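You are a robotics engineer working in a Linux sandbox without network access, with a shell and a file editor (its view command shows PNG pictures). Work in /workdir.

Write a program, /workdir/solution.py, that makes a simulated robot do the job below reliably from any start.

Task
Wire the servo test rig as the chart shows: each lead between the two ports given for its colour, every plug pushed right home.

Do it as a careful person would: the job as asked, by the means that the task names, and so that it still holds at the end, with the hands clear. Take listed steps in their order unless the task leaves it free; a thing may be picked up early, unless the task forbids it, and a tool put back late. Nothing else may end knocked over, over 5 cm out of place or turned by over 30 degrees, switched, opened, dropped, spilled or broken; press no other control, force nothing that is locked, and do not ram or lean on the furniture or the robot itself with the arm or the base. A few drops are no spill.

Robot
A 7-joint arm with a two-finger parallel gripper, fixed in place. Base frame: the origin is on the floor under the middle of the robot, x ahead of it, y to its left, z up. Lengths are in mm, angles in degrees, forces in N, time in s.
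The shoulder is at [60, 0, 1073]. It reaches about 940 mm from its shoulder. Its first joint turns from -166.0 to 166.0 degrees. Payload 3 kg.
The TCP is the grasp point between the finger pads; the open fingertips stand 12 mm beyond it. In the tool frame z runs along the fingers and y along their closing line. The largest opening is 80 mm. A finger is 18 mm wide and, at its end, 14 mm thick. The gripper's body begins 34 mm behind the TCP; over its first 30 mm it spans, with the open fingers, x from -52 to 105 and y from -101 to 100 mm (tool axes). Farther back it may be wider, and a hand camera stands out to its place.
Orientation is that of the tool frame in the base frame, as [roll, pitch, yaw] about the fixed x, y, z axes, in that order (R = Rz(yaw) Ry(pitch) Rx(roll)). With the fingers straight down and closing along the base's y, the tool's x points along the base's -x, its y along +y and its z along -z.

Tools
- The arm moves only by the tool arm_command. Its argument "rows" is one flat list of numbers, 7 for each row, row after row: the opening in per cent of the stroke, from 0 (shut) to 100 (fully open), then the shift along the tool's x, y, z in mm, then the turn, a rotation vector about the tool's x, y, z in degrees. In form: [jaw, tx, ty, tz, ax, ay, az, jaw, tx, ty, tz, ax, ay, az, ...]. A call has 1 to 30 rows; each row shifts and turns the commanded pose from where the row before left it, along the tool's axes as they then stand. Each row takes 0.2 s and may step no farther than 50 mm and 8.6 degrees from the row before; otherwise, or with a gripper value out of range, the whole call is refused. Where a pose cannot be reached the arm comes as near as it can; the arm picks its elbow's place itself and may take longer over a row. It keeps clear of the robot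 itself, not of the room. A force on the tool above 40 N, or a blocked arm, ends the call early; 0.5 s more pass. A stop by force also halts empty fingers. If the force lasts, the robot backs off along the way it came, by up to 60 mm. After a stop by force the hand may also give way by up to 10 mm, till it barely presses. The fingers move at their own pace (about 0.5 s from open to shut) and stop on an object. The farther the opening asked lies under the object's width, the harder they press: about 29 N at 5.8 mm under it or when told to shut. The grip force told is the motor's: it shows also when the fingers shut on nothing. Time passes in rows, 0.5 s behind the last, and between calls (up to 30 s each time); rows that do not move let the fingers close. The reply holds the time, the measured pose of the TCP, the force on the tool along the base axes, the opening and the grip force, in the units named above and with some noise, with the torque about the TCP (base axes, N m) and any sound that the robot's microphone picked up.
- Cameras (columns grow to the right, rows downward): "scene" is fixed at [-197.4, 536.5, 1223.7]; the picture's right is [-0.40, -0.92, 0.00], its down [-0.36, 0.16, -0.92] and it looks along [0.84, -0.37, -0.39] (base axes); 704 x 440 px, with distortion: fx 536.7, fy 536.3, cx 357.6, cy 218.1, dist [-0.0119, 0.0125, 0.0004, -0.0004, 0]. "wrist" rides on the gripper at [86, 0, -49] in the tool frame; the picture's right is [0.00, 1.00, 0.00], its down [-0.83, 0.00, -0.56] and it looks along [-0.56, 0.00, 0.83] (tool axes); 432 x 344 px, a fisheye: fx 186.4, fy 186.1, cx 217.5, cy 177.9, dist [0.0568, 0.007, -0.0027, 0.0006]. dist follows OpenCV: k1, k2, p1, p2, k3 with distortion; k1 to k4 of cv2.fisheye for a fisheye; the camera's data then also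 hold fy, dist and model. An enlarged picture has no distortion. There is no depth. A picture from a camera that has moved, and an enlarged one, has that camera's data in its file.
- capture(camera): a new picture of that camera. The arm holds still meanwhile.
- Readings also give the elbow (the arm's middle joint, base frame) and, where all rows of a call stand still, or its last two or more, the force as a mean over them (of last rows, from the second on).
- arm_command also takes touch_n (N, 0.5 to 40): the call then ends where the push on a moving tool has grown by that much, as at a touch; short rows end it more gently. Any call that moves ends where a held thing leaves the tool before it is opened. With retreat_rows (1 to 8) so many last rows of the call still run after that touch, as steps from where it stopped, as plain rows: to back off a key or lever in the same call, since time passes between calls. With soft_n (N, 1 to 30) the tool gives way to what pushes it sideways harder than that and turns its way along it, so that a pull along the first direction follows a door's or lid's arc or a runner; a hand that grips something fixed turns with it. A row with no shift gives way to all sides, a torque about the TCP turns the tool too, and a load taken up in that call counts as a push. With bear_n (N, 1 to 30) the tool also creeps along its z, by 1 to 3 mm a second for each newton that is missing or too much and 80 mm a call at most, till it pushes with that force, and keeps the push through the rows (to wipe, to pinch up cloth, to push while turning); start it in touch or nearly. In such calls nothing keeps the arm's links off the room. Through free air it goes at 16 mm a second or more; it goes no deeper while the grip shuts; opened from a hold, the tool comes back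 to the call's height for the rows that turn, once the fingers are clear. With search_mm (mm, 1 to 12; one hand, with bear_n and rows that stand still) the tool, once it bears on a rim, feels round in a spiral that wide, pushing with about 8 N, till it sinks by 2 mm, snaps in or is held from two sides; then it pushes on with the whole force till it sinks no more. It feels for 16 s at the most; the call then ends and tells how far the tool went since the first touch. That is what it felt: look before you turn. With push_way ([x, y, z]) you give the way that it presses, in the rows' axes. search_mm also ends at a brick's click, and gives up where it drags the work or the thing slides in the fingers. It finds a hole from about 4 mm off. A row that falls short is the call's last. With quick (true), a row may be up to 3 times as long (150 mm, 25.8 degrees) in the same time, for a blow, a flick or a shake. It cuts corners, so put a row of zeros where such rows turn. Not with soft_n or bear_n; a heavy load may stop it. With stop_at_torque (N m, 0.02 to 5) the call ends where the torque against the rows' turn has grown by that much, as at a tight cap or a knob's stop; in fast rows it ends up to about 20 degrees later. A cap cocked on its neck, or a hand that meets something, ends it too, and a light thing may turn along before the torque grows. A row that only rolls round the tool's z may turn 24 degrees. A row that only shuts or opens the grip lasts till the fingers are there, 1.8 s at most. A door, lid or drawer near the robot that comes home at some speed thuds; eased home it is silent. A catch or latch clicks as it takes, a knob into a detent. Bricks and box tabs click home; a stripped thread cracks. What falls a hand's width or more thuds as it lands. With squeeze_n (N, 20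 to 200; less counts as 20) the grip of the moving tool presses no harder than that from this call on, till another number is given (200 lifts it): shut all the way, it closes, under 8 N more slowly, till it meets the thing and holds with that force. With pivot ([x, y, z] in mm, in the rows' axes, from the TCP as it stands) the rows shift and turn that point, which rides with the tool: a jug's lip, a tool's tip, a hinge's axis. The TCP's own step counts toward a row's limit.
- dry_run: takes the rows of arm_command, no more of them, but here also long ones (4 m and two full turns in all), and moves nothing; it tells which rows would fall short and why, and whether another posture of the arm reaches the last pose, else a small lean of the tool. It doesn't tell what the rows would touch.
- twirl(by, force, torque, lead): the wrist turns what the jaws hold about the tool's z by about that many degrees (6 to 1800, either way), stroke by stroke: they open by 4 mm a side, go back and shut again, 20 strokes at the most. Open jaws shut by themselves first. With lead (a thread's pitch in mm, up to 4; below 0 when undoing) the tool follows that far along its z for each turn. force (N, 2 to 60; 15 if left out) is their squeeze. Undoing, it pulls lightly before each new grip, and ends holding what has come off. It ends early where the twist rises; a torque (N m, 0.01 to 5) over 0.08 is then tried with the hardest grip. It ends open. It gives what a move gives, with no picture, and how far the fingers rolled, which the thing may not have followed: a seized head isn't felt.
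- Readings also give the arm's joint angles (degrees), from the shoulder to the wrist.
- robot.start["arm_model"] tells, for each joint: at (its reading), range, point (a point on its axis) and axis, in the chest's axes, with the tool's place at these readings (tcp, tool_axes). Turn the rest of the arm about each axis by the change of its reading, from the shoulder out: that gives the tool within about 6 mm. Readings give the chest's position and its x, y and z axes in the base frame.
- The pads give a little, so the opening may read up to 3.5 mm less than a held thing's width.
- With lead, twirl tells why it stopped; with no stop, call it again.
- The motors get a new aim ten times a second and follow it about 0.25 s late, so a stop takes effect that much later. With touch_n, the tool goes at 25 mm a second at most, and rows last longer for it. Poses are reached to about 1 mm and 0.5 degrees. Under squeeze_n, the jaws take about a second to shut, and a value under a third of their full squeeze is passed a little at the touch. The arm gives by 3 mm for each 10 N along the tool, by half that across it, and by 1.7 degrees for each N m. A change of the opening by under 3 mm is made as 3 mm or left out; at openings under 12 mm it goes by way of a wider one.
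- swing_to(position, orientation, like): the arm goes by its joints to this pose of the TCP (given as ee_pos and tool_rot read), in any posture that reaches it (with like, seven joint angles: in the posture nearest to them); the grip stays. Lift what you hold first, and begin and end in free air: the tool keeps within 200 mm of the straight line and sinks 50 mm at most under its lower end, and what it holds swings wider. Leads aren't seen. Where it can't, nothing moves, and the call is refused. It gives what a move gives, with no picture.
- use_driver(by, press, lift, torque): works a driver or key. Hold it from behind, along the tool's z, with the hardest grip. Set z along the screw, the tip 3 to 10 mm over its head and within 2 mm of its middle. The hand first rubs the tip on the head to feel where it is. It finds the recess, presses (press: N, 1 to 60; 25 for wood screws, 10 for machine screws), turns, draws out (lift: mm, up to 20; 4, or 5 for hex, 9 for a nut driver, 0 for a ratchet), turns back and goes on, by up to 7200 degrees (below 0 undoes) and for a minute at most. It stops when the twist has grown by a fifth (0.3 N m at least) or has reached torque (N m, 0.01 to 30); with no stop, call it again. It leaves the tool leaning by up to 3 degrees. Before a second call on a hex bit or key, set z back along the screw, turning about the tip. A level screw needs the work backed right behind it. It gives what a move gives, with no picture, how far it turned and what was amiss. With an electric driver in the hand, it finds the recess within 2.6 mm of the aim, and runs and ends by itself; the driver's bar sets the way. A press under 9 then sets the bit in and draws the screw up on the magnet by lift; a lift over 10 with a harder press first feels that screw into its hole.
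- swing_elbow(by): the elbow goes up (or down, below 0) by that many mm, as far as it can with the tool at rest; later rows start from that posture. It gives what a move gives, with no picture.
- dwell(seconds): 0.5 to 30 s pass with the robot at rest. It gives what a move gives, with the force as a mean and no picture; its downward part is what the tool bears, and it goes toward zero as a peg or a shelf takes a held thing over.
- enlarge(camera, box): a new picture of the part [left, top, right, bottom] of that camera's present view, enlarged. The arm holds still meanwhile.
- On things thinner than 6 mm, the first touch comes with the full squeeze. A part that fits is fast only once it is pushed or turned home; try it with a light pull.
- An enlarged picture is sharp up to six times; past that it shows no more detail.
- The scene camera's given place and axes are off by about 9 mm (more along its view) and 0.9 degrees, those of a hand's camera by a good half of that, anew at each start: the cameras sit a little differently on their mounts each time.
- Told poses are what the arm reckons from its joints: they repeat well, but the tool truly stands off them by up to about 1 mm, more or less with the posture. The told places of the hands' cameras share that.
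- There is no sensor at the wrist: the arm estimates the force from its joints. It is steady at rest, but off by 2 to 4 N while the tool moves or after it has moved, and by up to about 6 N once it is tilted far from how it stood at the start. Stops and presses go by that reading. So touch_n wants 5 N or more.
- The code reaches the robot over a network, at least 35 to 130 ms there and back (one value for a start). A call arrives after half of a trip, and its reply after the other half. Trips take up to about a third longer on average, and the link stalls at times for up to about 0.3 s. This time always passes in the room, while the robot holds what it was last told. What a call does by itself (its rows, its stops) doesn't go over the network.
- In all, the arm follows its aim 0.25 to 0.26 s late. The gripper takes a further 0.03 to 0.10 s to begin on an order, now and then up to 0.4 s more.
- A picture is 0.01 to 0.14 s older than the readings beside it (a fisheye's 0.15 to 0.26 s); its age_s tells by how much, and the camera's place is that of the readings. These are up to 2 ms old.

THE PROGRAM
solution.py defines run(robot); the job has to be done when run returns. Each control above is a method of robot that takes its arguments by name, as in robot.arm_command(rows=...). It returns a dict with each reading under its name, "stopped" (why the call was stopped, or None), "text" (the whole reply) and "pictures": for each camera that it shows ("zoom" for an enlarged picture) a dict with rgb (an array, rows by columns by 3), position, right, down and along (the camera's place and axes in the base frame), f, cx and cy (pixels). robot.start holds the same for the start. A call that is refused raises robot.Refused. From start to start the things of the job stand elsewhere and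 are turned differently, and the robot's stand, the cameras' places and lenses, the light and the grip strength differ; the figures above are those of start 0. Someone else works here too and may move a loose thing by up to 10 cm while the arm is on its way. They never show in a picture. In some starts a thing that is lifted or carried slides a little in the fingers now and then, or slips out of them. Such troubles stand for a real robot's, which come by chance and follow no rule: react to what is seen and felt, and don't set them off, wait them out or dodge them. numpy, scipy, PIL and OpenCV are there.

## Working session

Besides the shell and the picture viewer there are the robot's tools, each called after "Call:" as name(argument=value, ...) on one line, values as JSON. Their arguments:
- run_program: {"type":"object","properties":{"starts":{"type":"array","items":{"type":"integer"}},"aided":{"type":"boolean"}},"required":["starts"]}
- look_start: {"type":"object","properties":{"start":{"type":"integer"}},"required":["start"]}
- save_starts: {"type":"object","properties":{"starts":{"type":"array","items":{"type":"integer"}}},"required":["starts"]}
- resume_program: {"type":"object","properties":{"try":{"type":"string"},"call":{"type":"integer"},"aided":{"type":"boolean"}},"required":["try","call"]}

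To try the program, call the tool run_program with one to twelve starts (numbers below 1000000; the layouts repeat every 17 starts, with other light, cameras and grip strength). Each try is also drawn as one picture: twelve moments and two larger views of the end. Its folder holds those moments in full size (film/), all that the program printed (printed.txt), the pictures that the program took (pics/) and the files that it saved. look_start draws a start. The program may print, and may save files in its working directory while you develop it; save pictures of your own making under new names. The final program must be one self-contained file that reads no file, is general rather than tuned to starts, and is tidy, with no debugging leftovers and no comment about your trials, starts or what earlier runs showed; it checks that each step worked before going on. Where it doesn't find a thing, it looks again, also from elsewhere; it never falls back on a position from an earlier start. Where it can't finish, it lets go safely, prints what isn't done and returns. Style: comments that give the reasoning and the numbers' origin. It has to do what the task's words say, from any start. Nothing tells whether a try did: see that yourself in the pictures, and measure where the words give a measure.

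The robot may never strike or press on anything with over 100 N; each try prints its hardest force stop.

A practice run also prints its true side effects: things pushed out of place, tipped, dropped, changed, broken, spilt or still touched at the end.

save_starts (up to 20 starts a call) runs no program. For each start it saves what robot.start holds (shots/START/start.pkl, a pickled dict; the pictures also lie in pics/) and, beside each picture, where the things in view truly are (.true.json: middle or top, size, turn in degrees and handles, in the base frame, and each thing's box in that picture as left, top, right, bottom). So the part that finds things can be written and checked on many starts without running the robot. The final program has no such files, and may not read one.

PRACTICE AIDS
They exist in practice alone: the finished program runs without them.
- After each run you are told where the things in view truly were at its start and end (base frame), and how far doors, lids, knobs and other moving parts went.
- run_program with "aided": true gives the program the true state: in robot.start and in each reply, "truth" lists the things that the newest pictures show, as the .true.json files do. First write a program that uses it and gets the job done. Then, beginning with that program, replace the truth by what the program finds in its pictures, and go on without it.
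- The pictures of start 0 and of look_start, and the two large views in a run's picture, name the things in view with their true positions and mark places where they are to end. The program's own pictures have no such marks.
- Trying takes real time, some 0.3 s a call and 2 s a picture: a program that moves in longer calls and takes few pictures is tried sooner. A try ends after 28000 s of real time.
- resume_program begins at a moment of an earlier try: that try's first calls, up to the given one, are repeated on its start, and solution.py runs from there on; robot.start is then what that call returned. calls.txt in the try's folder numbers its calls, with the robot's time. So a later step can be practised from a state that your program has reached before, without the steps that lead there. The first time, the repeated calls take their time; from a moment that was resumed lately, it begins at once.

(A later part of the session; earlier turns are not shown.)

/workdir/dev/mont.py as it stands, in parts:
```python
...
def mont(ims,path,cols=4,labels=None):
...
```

View /workdir/v/a.png

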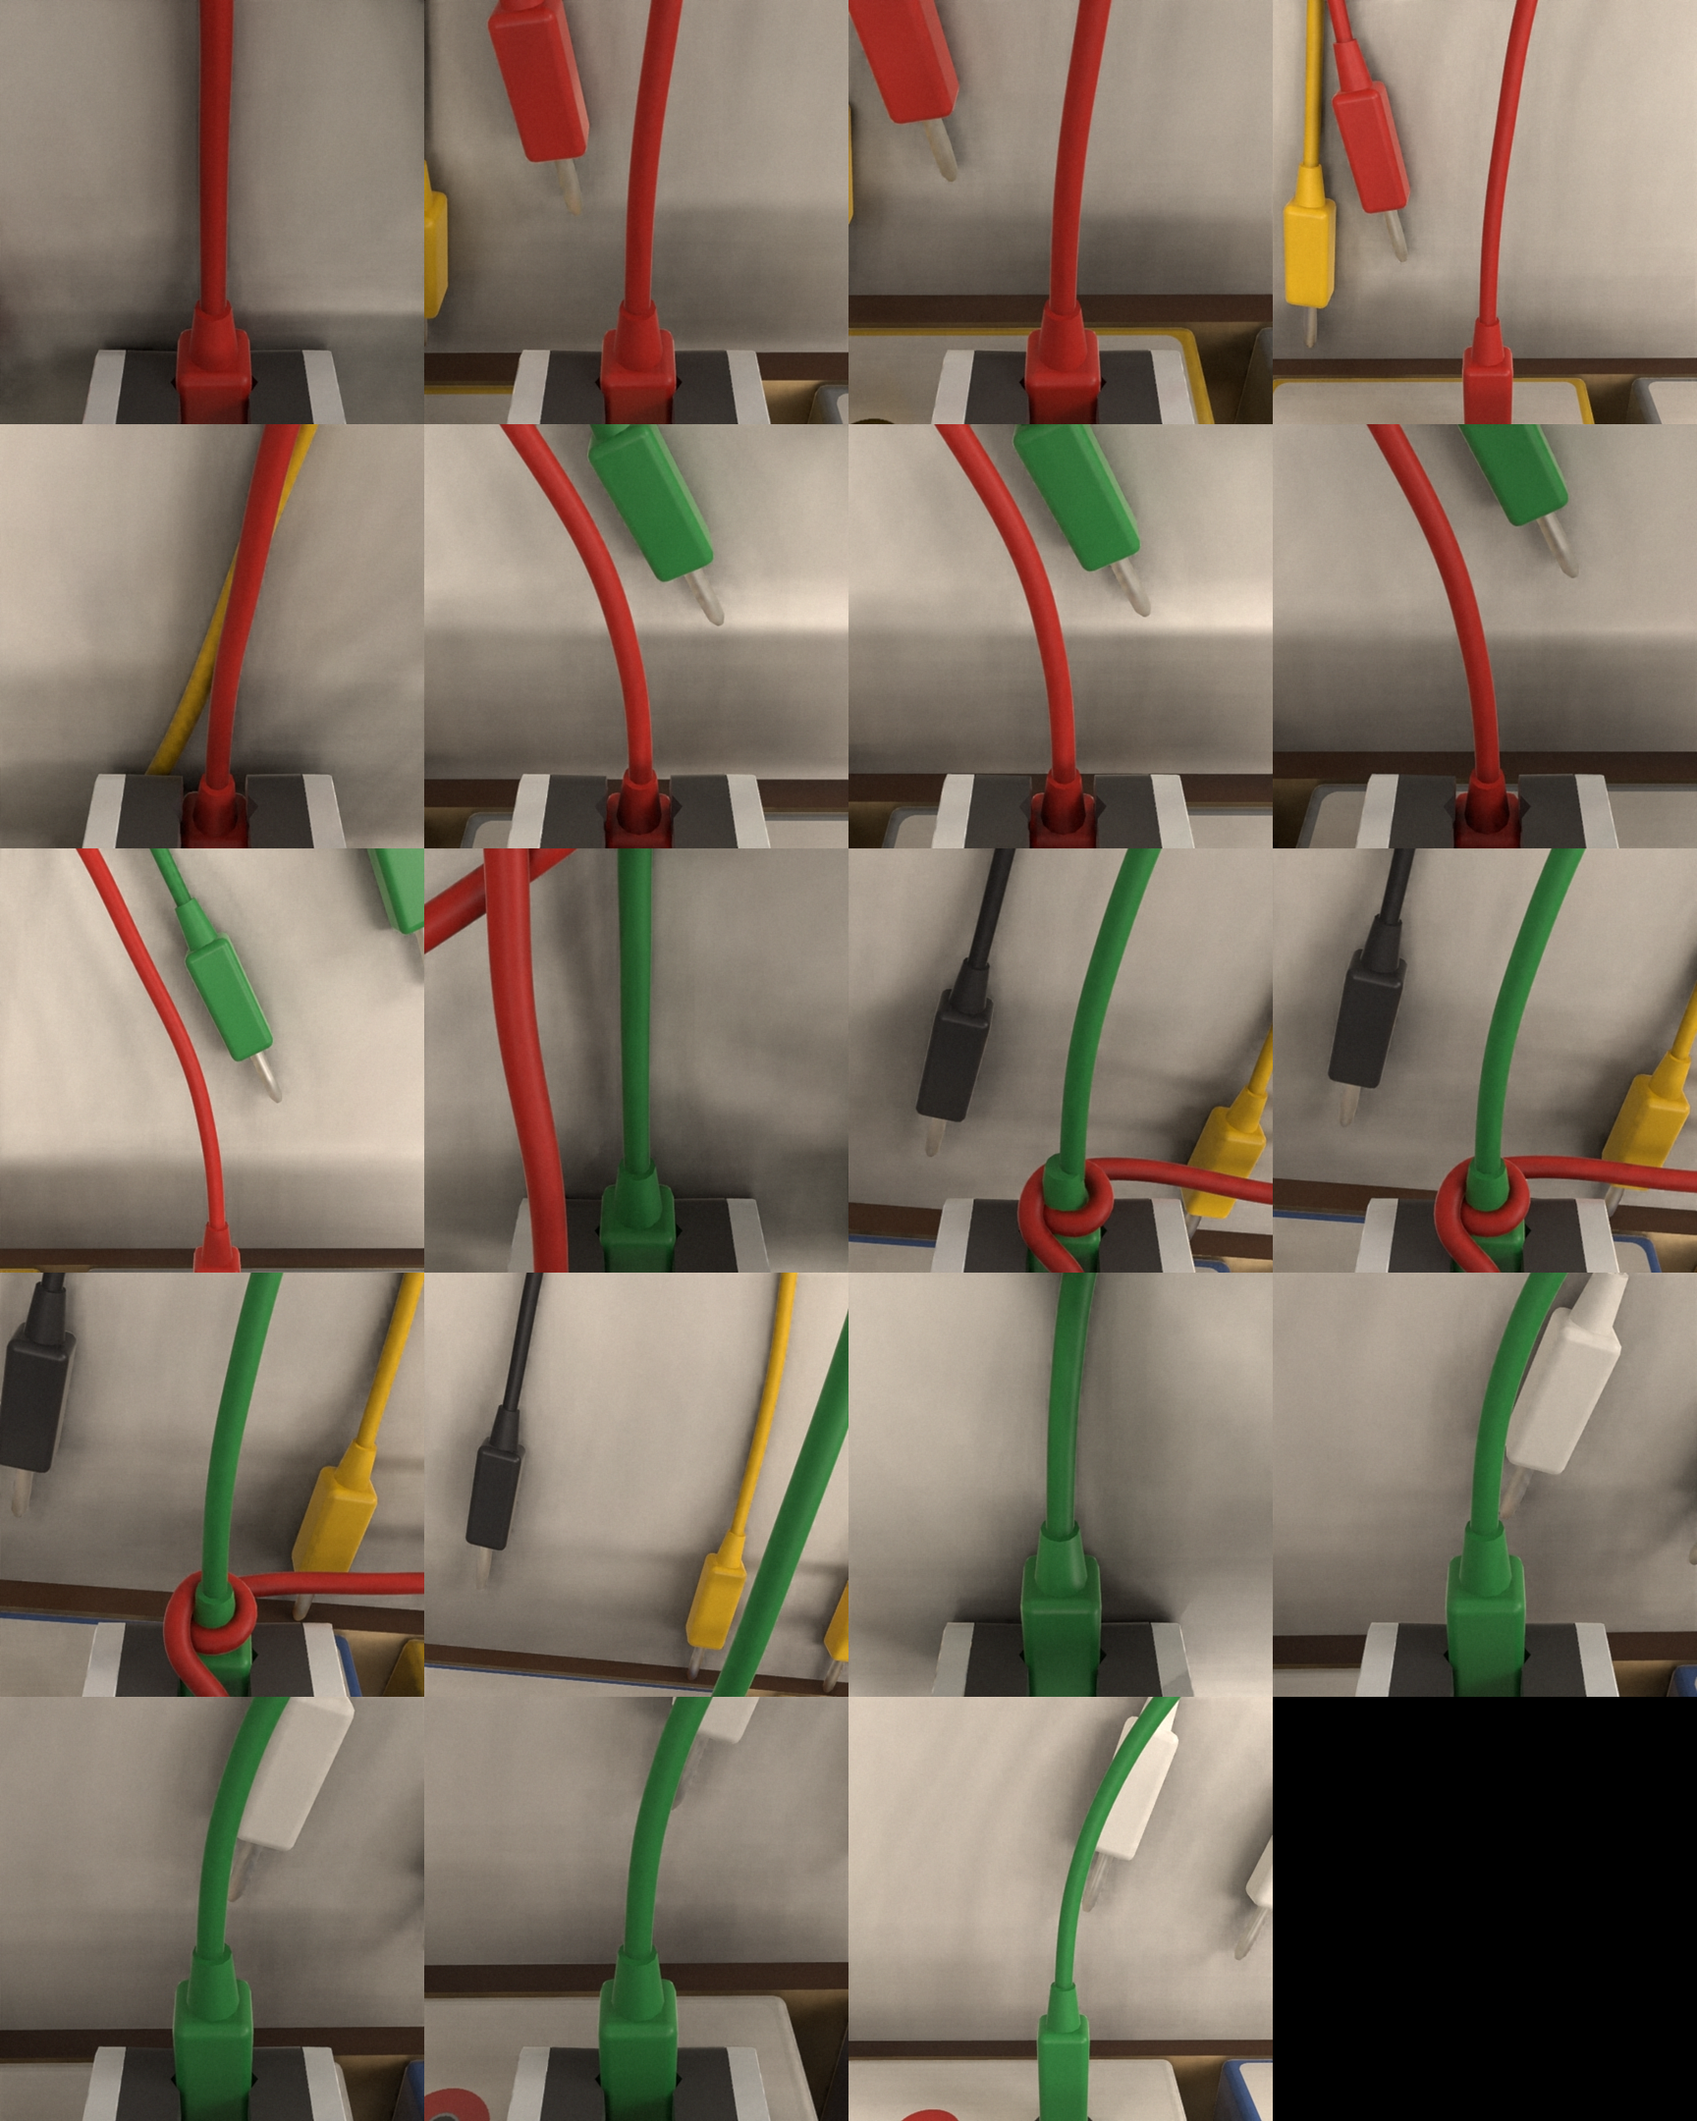

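View /workdir/v/b.png

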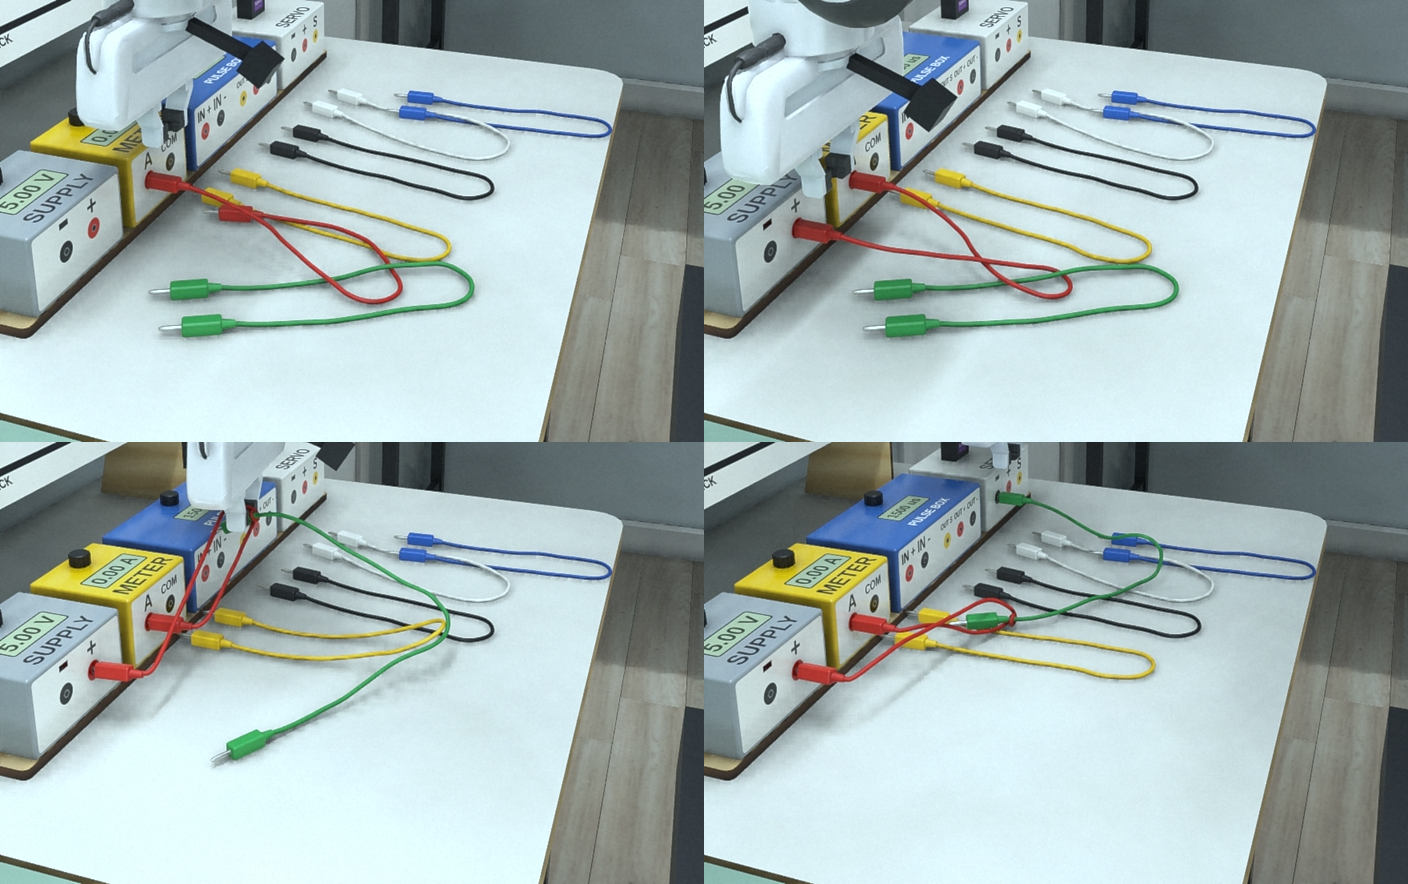

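```bash
cd /workdir; mkdir -p src; cat > src/10_head.py <<'EOF'
"""Wire the servo test rig as its chart shows.

The program finds the rig, calibrates the hand camera on the row of sockets,
reads the chart, and then takes the plugs one by one from above by their
square bodies and pushes each into its socket till it snaps home.

Nearly everything is worked out in the rig's frame: the origin is on the table
under the middle of the socket row, x points into the rig's face (so the leads
lie at x < 0), y to the left and z up. Units are mm, degrees, N and s.
"""
import itertools

import cv2
import numpy as np
from scipy import ndimage
from scipy.optimize import least_squares
from scipy.spatial.transform import Rotation

# The rig, as measured by triangulation. Sockets are listed from left to right.
PORT_NAMES = ("SUPPLY -", "SUPPLY +", "METER A", "METER COM", "IN +", "IN -",
              "OUT S", "OUT +", "OUT -", "SERVO -", "SERVO +", "SERVO S")
PORT_RINGS = ("black", "red", "red", "black", "red", "black",
              "yellow", "red", "black", "black", "red", "yellow")
PORT_Y = 269.0 - np.array([0, 38, 127, 165, 236, 270, 324, 358, 392, 466, 502, 538])
PORT_Z = 43.0
PORTS = np.c_[np.zeros(12), PORT_Y, np.full(12, PORT_Z)]
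RING_RADIUS = 8.5
BOX_TOP = 78.0
RIG_HALF_LENGTH = 322.0
BLUE_TOP = np.array([50.0, -46.0])       # middle of the pulse box's lid, 205 x 100
YELLOW_TOP = np.array([50.0, 123.0])     # middle of the meter's lid, 100 x 100

COLOURS = ("red", "yellow", "green", "blue", "black", "white")

# The hand, from the robot's data sheet.
STROKE = 80.0
FINGERTIP = 12.0                         # fingertips beyond the TCP
SHOULDER_HEIGHT = 333.0                  # over the arm's foot, which is level with the table


class GiveUp(Exception):
    """The job cannot go on; the message says why."""


def unit(v):
    return v / np.linalg.norm(v, axis=-1, keepdims=True)


def wrap(angle):
    return (angle + 180.0) % 360.0 - 180.0


def turn(axes, angles):
    return Rotation.from_euler(axes, angles, degrees=True).as_matrix()


def direction(heading):
    return np.array([np.cos(np.radians(heading)), np.sin(np.radians(heading)), 0.0])


def bearing(v):
    return np.degrees(np.arctan2(v[1], v[0]))


def disc(diameter):
    size = int(round(diameter)) | 1
    return cv2.getStructuringElement(cv2.MORPH_ELLIPSE, (size, size))


def level_grid(xs, ys, z):
    """Points of a level plane; rows run along x and columns along y."""
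    x, y = np.meshgrid(xs, ys, indexing="ij")
    return np.dstack([x, y, np.full(x.shape, float(z))])


class Frame:
    """An upright frame, given by its origin and yaw in the base frame."""

    def __init__(self, origin=(0.0, 0.0, 0.0), yaw=0.0):
        self.origin, self.yaw, self.axes = np.array(origin, float), yaw, turn("z", yaw)

    def inward(self, points):
        return (np.asarray(points, float) - self.origin) @ self.axes

    def outward(self, points):
        return np.asarray(points, float) @ self.axes.T + self.origin

    def moved(self, shift, yaw):
        return Frame(self.outward(shift), self.yaw + yaw)


EOF
cat > src/20_view.py <<'EOF'
# ---------------------------------------------------------------- pictures

NO_MOUNT_ERROR = np.zeros(7)


class View:
    """A picture with its camera, placed in a frame.

    `mount` corrects the told camera: a shift (mm) and a turn (degrees) in the
    camera's own axes, and a change of focal length (per cent).
    """

    def __init__(self, picture, frame, mount=NO_MOUNT_ERROR):
        self.picture, self.rgb = picture, picture["rgb"]
        u, _, vt = np.linalg.svd(np.array([picture[k] for k in ("right", "down", "along")], float).T)
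        axes = frame.axes.T @ u @ vt
        self.place = frame.inward(picture["position"]) + axes @ mount[:3]
        self.axes = axes @ Rotation.from_rotvec(mount[3:6], degrees=True).as_matrix()
        self.focal = np.array([picture["f"], picture.get("fy", picture["f"])]) * (1 + mount[6] / 100)
        self.centre = np.array([picture["cx"], picture["cy"]])

    def project(self, points):
        """Pixels of points; those behind the camera fall far outside the picture."""
        q = (np.asarray(points, float) - self.place) @ self.axes
        xy = q[..., :2] / np.maximum(q[..., 2:], 1e-3)
        model, k = self.picture.get("model"), self.picture.get("dist")
        if model is not None:
            r = np.maximum(np.linalg.norm(xy, axis=-1, keepdims=True), 1e-9)
            if model == "fisheye":
                t = np.arctan(r)
                xy = xy * t / r * np.polyval([k[3], k[2], k[1], k[0], 1.0], t * t)
            else:
                xy = xy * np.polyval([k[1], k[0], 1.0], np.minimum(r * r, 1.5))
        return np.where(q[..., 2:] > 1.0, xy * self.focal + self.centre, -1e4)

    def shows(self, points, margin=1.0):
        uv = self.project(points)
        size = np.array(self.rgb.shape[1::-1])
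        return np.all((uv >= margin) & (uv <= size - 1 - margin), axis=-1)

    def at_pixels(self, uv):
        """Interpolated colours at a two-dimensional array of pixels."""
        uv = np.clip(uv, -10, 1e4).astype(np.float32)
        return cv2.remap(self.rgb.astype(np.float32), uv[..., 0], uv[..., 1],
                         cv2.INTER_LINEAR, borderMode=cv2.BORDER_REPLICATE)

    def sample(self, points):
        return self.at_pixels(self.project(points))

    def white(self):
        """The picture's colour cast: table, panels and walls are all near grey."""
        rgb = self.rgb[::3, ::3].reshape(-1, 3).astype(float)
        top = rgb.max(1)
        grey = rgb[(rgb.min(1) > 0.62 * top) & (top > 40) & (top < 250)]
        if len(grey) < 50:
            return np.ones(3)
        return np.median(grey / grey.mean(1, keepdims=True), axis=0)


# Hue (degrees), its tolerance, and the least saturation of each plastic.
HUES = {"red": (2, 18, 0.42), "yellow": (50, 15, 0.42), "green": (135, 32, 0.36), "blue": (218, 22, 0.38)}


def colour_masks(rgb, white):
    """Where an array of colours shows each of the four bright plastics."""
    hsv = cv2.cvtColor((rgb / white / 255).astype(np.float32), cv2.COLOR_RGB2HSV)
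    return {name: (np.abs(wrap(hsv[..., 0] - hue)) < spread) & (hsv[..., 1] > least) & (hsv[..., 2] > 0.07)
            for name, (hue, spread, least) in HUES.items()}


EOF
cat > src/30_arm.py <<'EOF'
# --------------------------------------------------------------------- arm

ROW_TIME = 0.2
ROW_TURN = 8.0                           # a row may turn 8.6 degrees
ROWS_PER_CALL = 30


def pose(place, heading=0.0, tilt=0.0):
    """A hand pose. The fingers point down and close across `heading`, with the
    camera behind them; `tilt` leans the hand back, toward the camera's side."""
    return np.array([*place, heading, tilt], float)


def tool_axes(hand):
    return turn("ZY", [hand[3], 180.0 - hand[4]])


class Arm:
    """Moves, readings and pictures, all in one working frame."""

    def __init__(self, robot):
        self.robot = robot
        self.frame, self.mount = Frame(), NO_MOUNT_ERROR
        self.reply = robot.start
        self.gap = robot.start["opening"]
        self.shoulder_in_base = np.add(robot.start["chest position"], robot.start["arm_model"]["point"][0])
        self.aim = self.measured()
        self.lens = robot.start["pictures"]["wrist"]
        camera = View(self.lens, self.frame)
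        self.camera_place = (camera.place - self.place) @ self.axes
        self.camera_axes = self.axes.T @ camera.axes

    def measured(self):
        return np.array(self.reply["ee_pos"], float), turn("xyz", self.reply["tool_rot"])

    @property
    def place(self):
        return self.frame.inward(self.reply["ee_pos"])

    @property
    def axes(self):
        return self.frame.axes.T @ self.measured()[1]

    @property
    def force(self):
        return np.array(self.reply.get("mean force", self.reply["force"])) @ self.frame.axes

    @property
    def opening(self):
        return self.reply["opening"]

    @property
    def shoulder(self):
        return self.frame.inward(self.shoulder_in_base)

    @property
    def hand(self):
        """The commanded pose."""
        place, axes = self.frame.inward(self.aim[0]), self.frame.axes.T @ self.aim[1]
        tilt = np.degrees(np.arctan2(-axes[2, 0], -axes[2, 2]))
        return pose(place, self.unwound(place, bearing(axes[:, 1]) - 90.0), tilt)

    def unwound(self, place, heading):
        """The heading counted so that the last joint (-209 to 119, so centred
        45 degrees off the line from the shoulder) gets there inside its range."""
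        middle = bearing(place - self.shoulder) + 45.0
        return middle + wrap(heading - middle)

    def send(self, rows, **options):
        """Runs rows; false if they were stopped."""
        for first in range(0, len(rows), ROWS_PER_CALL):
            part = np.array(rows[first:first + ROWS_PER_CALL], float)
            self.reply = self.robot.arm_command(rows=part.ravel().tolist(), **options)
            place, axes = self.aim
            for row in part:
                place = place + axes @ row[1:4]
                axes = axes @ Rotation.from_rotvec(row[4:], degrees=True).as_matrix()
            self.aim = place, axes
            # After a stop or a call that gives way, rows count from where the tool got to.
            if self.reply["stopped"] or "bear_n" in options or "commanded pose" in self.reply["text"]:
                self.aim = self.measured()
            if self.reply["stopped"]:
                return False
        return True

    def still(self, count):
        return [[100.0 * self.gap / STROKE, 0, 0, 0, 0, 0, 0]] * count

    def go(self, *hands, speed=200.0, gap=None, settle=0, **options):
        """Goes through the poses on straight lines; true if it got to the last."""
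        if gap is not None:
            self.gap = gap
        rows, last = [], self.hand
        place, axes = last[:3], self.frame.axes.T @ self.aim[1]
        for hand in hands:
            hand = pose(hand[:3], self.unwound(hand[:3], hand[3]), hand[4])
            steps = max(np.linalg.norm(hand[:3] - last[:3]) / (speed * ROW_TIME),
                        (np.linalg.norm(hand[3:] - last[3:]) + abs(np.degrees(axes[2, 1]))) / ROW_TURN, 1)
            for between in np.linspace(last, hand, int(np.ceil(steps)) + 1)[1:]:
                next_axes = tool_axes(between)
                spin = Rotation.from_matrix(axes.T @ next_axes).as_rotvec(degrees=True)
                rows.append([100.0 * self.gap / STROKE, *((between[:3] - place) @ axes), *spin])
                place, axes = between[:3], next_axes
            last = hand
        return self.send(rows + self.still(settle), **options) and np.linalg.norm(self.place - place) < 6.0

    def grip(self, gap):
        self.gap = gap
        self.send(self.still(1))

    def capture(self, camera="wrist"):
        picture = self.robot.capture(camera=camera)["pictures"][camera]
        return View(picture, self.frame, self.mount if camera == "wrist" else NO_MOUNT_ERROR)

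    def zoom(self, points):
        """An enlarged picture from the hand camera that takes in these points."""
        axes = self.axes @ self.camera_axes
        lens = dict(self.lens, position=self.place + self.axes @ self.camera_place,
                    right=axes[:, 0], down=axes[:, 1], along=axes[:, 2])
        uv = View(lens, Frame(), self.mount).project(np.reshape(points, (-1, 3)))
        size = np.array(self.lens["rgb"].shape[1::-1])
        # A box under a sixth of the picture's width would show no more detail.
        half = np.clip((uv.max(0) - uv.min(0)) / 2, size[0] / 12, size / 2)
        middle = np.clip((uv.max(0) + uv.min(0)) / 2, half, size - half)
        box = np.round([*(middle - half), *(middle + half)]).astype(int).tolist()
        return View(self.robot.enlarge(camera="wrist", box=box)["pictures"]["zoom"], self.frame, self.mount)


EOF
cat > src/40_rig.py <<'EOF'
# --------------------------------------------------------------------- rig

def rig_from_lids(view, table_z):
    """The rig's frame, roughly, from the blue and the yellow lid side by side.
    `view` is in the base frame. Gives (seen share of the lids, frame) or None."""
    cell = 4.0
    grid = level_grid(np.arange(-600, 1200, cell), np.arange(-1200, 1200, cell), table_z + BOX_TOP)
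    masks, shown = colour_masks(view.sample(grid), view.white()), view.shows(grid)

    def lids(colour, area):
        # Closing fills the lettering; opening wipes out leads and plugs.
        mask = cv2.morphologyEx((masks[colour] & shown).astype(np.uint8), cv2.MORPH_CLOSE, disc(5))
        mask = cv2.morphologyEx(ndimage.binary_fill_holes(mask).astype(np.uint8), cv2.MORPH_OPEN, disc(9))
        labels, count = ndimage.label(mask)
        patches = [grid[labels == i] for i in range(1, count + 1)]
        shares = [len(p) * cell ** 2 / area for p in patches]
        return [(p.mean(0), min(s, 1 / s)) for p, s in zip(patches, shares) if 0.3 < s < 2.5]

    found = []
    for (blue, a), (yellow, b) in itertools.product(lids("blue", 20500), lids("yellow", 10000)):
        miss = abs(np.linalg.norm(yellow - blue) - np.linalg.norm(YELLOW_TOP - BLUE_TOP))
        if miss < 50:
            yaw = bearing(yellow - blue) - 90.0
            origin = (blue + yellow) / 2 - turn("z", yaw) @ [*(BLUE_TOP + YELLOW_TOP) / 2, BOX_TOP]
            found.append((a * b - miss / 200, Frame(origin, wrap(yaw))))
    return max(found, key=lambda f: f[0], default=None)


def match_socket_row(view):
    """Searches near the view's frame for the row of twelve coloured rings.
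    Gives (rings matched, shift, yaw)."""
    cell, white = 1.5, view.white()
    xs, ys = np.arange(-60, 60, cell), np.arange(-375, 375, cell)
    middles = np.flatnonzero(np.abs(ys) < 70)
    beside = int(round(16 / cell))       # the pale panel between two rings
    best = (0.0, np.zeros(3), 0.0)
    for yaw in np.arange(-14, 14.1, 0.7):
        rgb = view.sample(level_grid(xs, ys, PORT_Z) @ turn("z", yaw).T)
        masks = colour_masks(rgb, white)
        blue = cv2.blur(rgb[..., 2], (3, 3))
        panel = np.minimum(np.roll(blue, beside, 1), np.roll(blue, -beside, 1))
        masks["black"] = rgb.max(2) < 0.7 * panel
        rings = {c: cv2.blur((masks[c] & (blue < 0.75 * panel)).astype(np.float32), (9, 9))
                 for c in set(PORT_RINGS)}
        score = sum(rings[c][:, middles + int(round(y / cell))] for c, y in zip(PORT_RINGS, PORT_Y))
        i, j = np.unravel_index(score.argmax(), score.shape)
        if score[i, j] > best[0]:
            best = (score[i, j], turn("z", yaw) @ [xs[i], ys[middles[j]], 0.0], yaw)
    return best


def ring_middle(view, port, reach):
    """The pixel at the middle of a socket's ring, looked for within `reach` mm
    of where it should be; None unless most of a clean circle is seen."""
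    middle = PORTS[port].copy()
    if not view.shows(middle + [[0, 11, 11], [0, -11, 11], [0, 11, -11], [0, -11, -11]]).all():
        return None
    # Red, yellow and black are all dark in the blue channel, and the panel is pale.
    cell = 0.5
    span = np.arange(-reach - 12, reach + 12.01, cell)
    patch = view.sample(middle + level_grid(span, span, 0)[..., [2, 0, 1]])[..., 2]
    span = np.arange(-12, 12.01, cell)
    template = (np.hypot(*np.meshgrid(span, span)) > RING_RADIUS).astype(np.float32)
    _, likeness, _, (j, i) = cv2.minMaxLoc(cv2.matchTemplate(patch.copy(), template, cv2.TM_CCOEFF_NORMED))
    if likeness < 0.6:
        return None
    middle[1:] += np.array([i, j]) * cell - reach
    angles = np.linspace(0, 2 * np.pi, 48, endpoint=False)
    spokes = np.c_[np.zeros(48), np.cos(angles), np.sin(angles)]
    radii = np.arange(RING_RADIUS - 2.5, RING_RADIUS + 2.5, 0.05)
    profile = view.sample(middle + radii[:, None] * spokes[:, None])[..., 2]
    edge = radii[ndimage.gaussian_filter1d(profile, 8, axis=1, order=1).argmax(1)]
    fit = least_squares(lambda c: c[0] + spokes[:, 1:] @ c[1:] - edge, [RING_RADIUS, 0, 0],
                        loss="cauchy", f_scale=0.15)
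    if np.mean(np.abs(fit.fun) < 0.45) < 0.75 or abs(fit.x[0] - RING_RADIUS) > 1.0:
        return None
    return view.project(middle + [0, *fit.x[1:]])


def ring_sightings(view, reach, ports=range(12)):
    seen = [(port, ring_middle(view, port, reach)) for port in ports]
    return [(port, uv) for port, uv in seen if uv is not None]


# Spread of the camera's mounting error after the data sheet (most along its
# view), and of the focal length.
MOUNT_SPREAD = np.array([4.0, 4.0, 8.0, 0.5, 0.5, 0.5, 0.4])


def adjust(sightings, frame, mount, table_z):
    """Fits the rig's frame and the camera's mount to the rings seen in several
    pictures. Gives both and the median miss in pixels."""
    def misses(x):
        moved = frame.moved(x[:3], x[3])
        return np.concatenate([(View(picture, moved, x[4:]).project(PORTS[[p for p, _ in rings]])
                                - [uv for _, uv in rings]).ravel() for picture, rings in sightings if rings])

    def cost(x):
        return np.r_[misses(x) / 0.5, x[4:] / MOUNT_SPREAD, (frame.origin[2] + x[2] - table_z) / 5.0]

    x = least_squares(cost, np.r_[np.zeros(4), mount], loss="soft_l1", f_scale=2.0).x
    return frame.moved(x[:3], x[3]), x[4:], np.median(np.abs(misses(x)))


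OVERVIEW = pose([-150, 0, 240], 0, 5)
# Hand poses for the calibration, each with the sockets that it looks at. They
# turn about two axes, which is what tells the camera's shift from the rig's.
CALIBRATION = ((pose([-105, 150, 135], 30, 0), (0, 3)), (pose([-110, 190, 110], -25, 0), (0, 3)),
               (pose([-70, 50, 150], 0, 18), (2, 6)), (pose([-110, -120, 110], 25, 0), (6, 9)),
               (pose([-105, -170, 135], -30, 5), (8, 11)))


def find_rig(arm):
    """Sets the arm's working frame on the rig, to within a few millimetres."""
    table_z = arm.shoulder_in_base[2] - SHOULDER_HEIGHT
    views = [View(picture, Frame()) for picture in arm.robot.start["pictures"].values()]
    # If the first pictures do not show the rig, the hand looks round from high up.
    for azimuth in (0, 50, -50, 100, -100, None):
        guesses = [g for g in (rig_from_lids(v, table_z) for v in views) if g]
        for _, frame in sorted(guesses, key=lambda g: -g[0]):
            arm.frame = frame
            arm.go(pose([*OVERVIEW[:2], max(arm.hand[2], OVERVIEW[2])], *OVERVIEW[3:]), OVERVIEW,
                   gap=STROKE, settle=2)
            picture = arm.capture().picture
            closer = rig_from_lids(View(picture, Frame()), table_z)
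            frame = closer[1] if closer else frame
            matched, shift, yaw = match_socket_row(View(picture, frame))
            print("match", matched, shift, yaw)  # DEV
            if matched > 5.0:
                arm.frame = frame.moved(shift, yaw)
                return
        if azimuth is not None:
            arm.frame = Frame()
            arm.go(pose(arm.shoulder + 400 * direction(azimuth), azimuth), settle=2)
            views = [arm.capture("wrist"), arm.capture("scene")]
    raise GiveUp("the rig was not found")


def calibrate(arm):
    """Finds how the hand camera sits on its mount, and the rig exactly."""
    table_z, sightings = arm.frame.origin[2], []
    for rise in (0, 20):
        for hand, ends in CALIBRATION:
            arm.go(hand + [0, 0, rise, 0, 0], settle=3)
            view = arm.zoom(PORTS[list(ends)] + [[0, 25, 0], [0, -25, 0]])
            rings = ring_sightings(view, reach=12)
            print("rings", [p for p, _ in rings])  # DEV
            if len(rings) >= 2:
                sightings.append((view.picture, rings))
                arm.frame, arm.mount, miss = adjust(sightings, arm.frame, arm.mount, table_z)
                print("cal", arm.frame.origin.round(1), round(arm.frame.yaw, 2), arm.mount.round(2), round(miss, 2))  # DEV
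        if len(sightings) >= 4 and miss < 1.0:
            return
    raise GiveUp("the sockets could not be measured")


EOF
cat > dev/rec.py <<'EOF'


class _Rec:
    def __init__(s, robot):
        s._r = robot; s.start = robot.start; s.Refused = robot.Refused; s.log = [("start", {}, robot.start)]
    def __getattr__(s, name):
        f = getattr(s._r, name)
        def call(**kw):
            r = f(**kw); s.log.append((name, kw, r)); return r
        return call
_run = run
_print = print
def run(robot):
    import pickle, time, zlib
    global print
    rec = _Rec(robot); t = time.time()
    def print(*a):
        ts = [r["time_s"] for _, _, r in rec.log if "time_s" in r][-1]
        _print("[%d %.0fs]" % (len(rec.log) - 1, ts), *a)
    np.set_printoptions(precision=1, suppress=True, linewidth=200)
    try:
        _run(rec)
    finally:
        pickle.dump(rec.log, open("log.pkl", "wb"))
        _print("real %.0f s, cpu %.0f s, pictures %d" % (time.time() - t, time.process_time(), sum(len(r["pictures"]) for _, _, r in rec.log)))
        _print("." * 1900)
EOF
cat > dev/t1.py <<'EOF'
import glob,pickle,time
for f in sorted(glob.glob('src/[1-4]*.py')): exec(open(f).read())
np.set_printoptions(precision=1,suppress=True,linewidth=170)
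for i in range(17):
    d=pickle.load(open(f'shots/{i}/start.pkl','rb')); s=f'{i:2d}'
    for c in ('scene','wrist'):
        t=time.time(); g=rig_from_lids(View(d['pictures'][c],Frame()),740)
        if g:
            m,sh,y=match_socket_row(View(d['pictures'][c],g[1])); fr=g[1].moved(sh,y)
            s+=f' | {g[0]:.2f} {g[1].origin[:2]} {g[1].yaw:.1f} -> {m:.1f} {fr.origin[:2]} {fr.yaw:.1f} r={np.linalg.norm(fr.outward(PORTS[[0,11]]-[20,0,0])[:,:2]-[60,0],axis=1).round()}'
        else: s+=' | none'
    print(s,round(time.time()-t,2))
EOF
python3 dev/t1.py
```

```text
 0 | 0.87 [637.9 306.2] 44.5 -> 5.0 [647.4 303. ] 44.5 r=[616. 768.] | 0.38 [647.3 336.9] 31.3 -> 5.2 [647.  319.9] 43.9 r=[632. 767.] 0.34
 1 | 0.82 [639.4 316.3] 43.3 -> 3.1 [649.  313.1] 44.7 r=[624. 772.] | 0.90 [638.6 306.4] 44.7 -> 3.2 [644.9 302.2] 44.7 r=[612. 766.] 0.35
 2 | 0.51 [714.2 326.8] 34.7 -> 5.4 [710.  320.4] 45.2 r=[666. 835.] | none 0.07
 3 | 0.86 [ 640.9 -176.1] -0.2 -> 3.5 [ 643.9 -185.1] -0.2 r=[571. 723.] | 0.87 [ 615.8 -181.7] -0.1 -> 3.5 [ 620.3 -186.2] -0.1 r=[547. 706.] 0.35
 4 | 0.85 [712.7 322.1] 45.5 -> 3.8 [719.1 317.8] 44.8 r=[672. 842.] | 0.89 [705.2 307. ] 45.5 -> 2.5 [708.4 305.9] 44.8 r=[656. 830.] 0.33
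 5 | none | 0.80 [628.4 444.1] 44.3 -> 4.7 [636.9 439.8] 44.3 r=[723. 786.] 0.34
 6 | 0.47 [681.3 354.1] 34.6 -> 4.0 [680.4 342.4] 45.8 r=[661. 812.] | 0.84 [670.4 328.5] 45.2 -> 6.8 [670.4 328.5] 44.5 r=[650. 794.] 0.34
 7 | 0.60 [ 627.8 -111.5] 0.3 -> 3.7 [ 623.4 -109.9] -1.1 r=[571. 658.] | none 0.08
 8 | none | 0.81 [578.4 387.7] 45.2 -> 1.7 [576.3 383.5] 44.5 r=[643. 713.] 0.34
 9 | none | none 0.07
10 | 0.84 [ 312.  -578.7] -44.6 -> 4.0 [ 307.8 -585.1] -45.3 r=[571. 761.] | 0.82 [ 304.9 -568.8] -45.3 -> 1.9 [ 307.  -568.8] -44.6 r=[556. 748.] 0.34
11 | 0.84 [ 285.  -607.7] -44.9 -> 2.9 [ 286.1 -606.6] -44.9 r=[568. 783.] | 0.89 [ 266.5 -603.1] -43.9 -> 6.1 [ 268.7 -607.4] -44.6 r=[555. 785.] 0.34
12 | 0.87 [714.8 315.2] 46.1 -> 5.3 [723.3 311. ] 45.4 r=[667. 848.] | 0.85 [705.2 314.6] 45.5 -> 2.6 [712.6 311.5] 45.5 r=[660. 837.] 0.34
13 | 0.83 [ 606.5 -101.6] -0.0 -> 3.9 [ 614.2 -118. ] 0.7 r=[552. 662.] | 0.80 [ 620.6 -141.7] 0.8 -> 4.3 [ 619.1 -143.2] -0.6 r=[556. 676.] 0.35
14 | 0.60 [603.6 405.1] 38.0 -> 5.5 [600.4 406.1] 45.7 r=[669. 747.] | 0.93 [598.4 406.2] 45.4 -> 3.8 [604.8 404.1] 44.7 r=[674. 747.] 0.36
15 | 0.89 [583.5 442.2] 43.4 -> 5.2 [596.2 435.6] 44.1 r=[700. 745.] | 0.82 [555.1 445.6] 44.4 -> 3.9 [564.6 442.4] 44.4 r=[690. 719.] 0.38
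16 | none | 0.74 [609.4 427.3] 43.7 -> 8.3 [611.5 425.1] 44.4 r=[697. 758.] 0.37
```

```bash
cd /workdir; cat > dev/t2.py <<'EOF'
import glob,pickle,time,sys
sys.path.insert(0,'dev'); from mont import mont
for f in sorted(glob.glob('src/[1-4]*.py')): exec(open(f).read())
ims=[]
for i,c in ((8,'scene'),(9,'scene'),(16,'scene'),(9,'wrist'),(1,'wrist'),(7,'wrist')):
    v=View(pickle.load(open(f'shots/{i}/start.pkl','rb'))['pictures'][c],Frame()); print(v.white())
    m=colour_masks(v.rgb,v.white()); im=(v.rgb[...,::-1]//2).copy()
    for k,col in (('red',(0,0,255)),('yellow',(0,255,255)),('green',(0,255,0)),('blue',(255,0,0))): im[m[k]]=col
    ims.append(im[:,-432:][-380:])
mont(ims,'v/a.png',3)
EOF
python3 dev/t2.py
```

```text
[1.08211144 1.02597403 0.89041096]
[1.00714286 1.02091255 0.97212544]
[1.08240535 1.00492611 0.90995261]
[1.03016241 1.01183432 0.95769231]
[1.05194805 1.03004292 0.91856678]
[1.09375    1.00555556 0.9015544 ]
```

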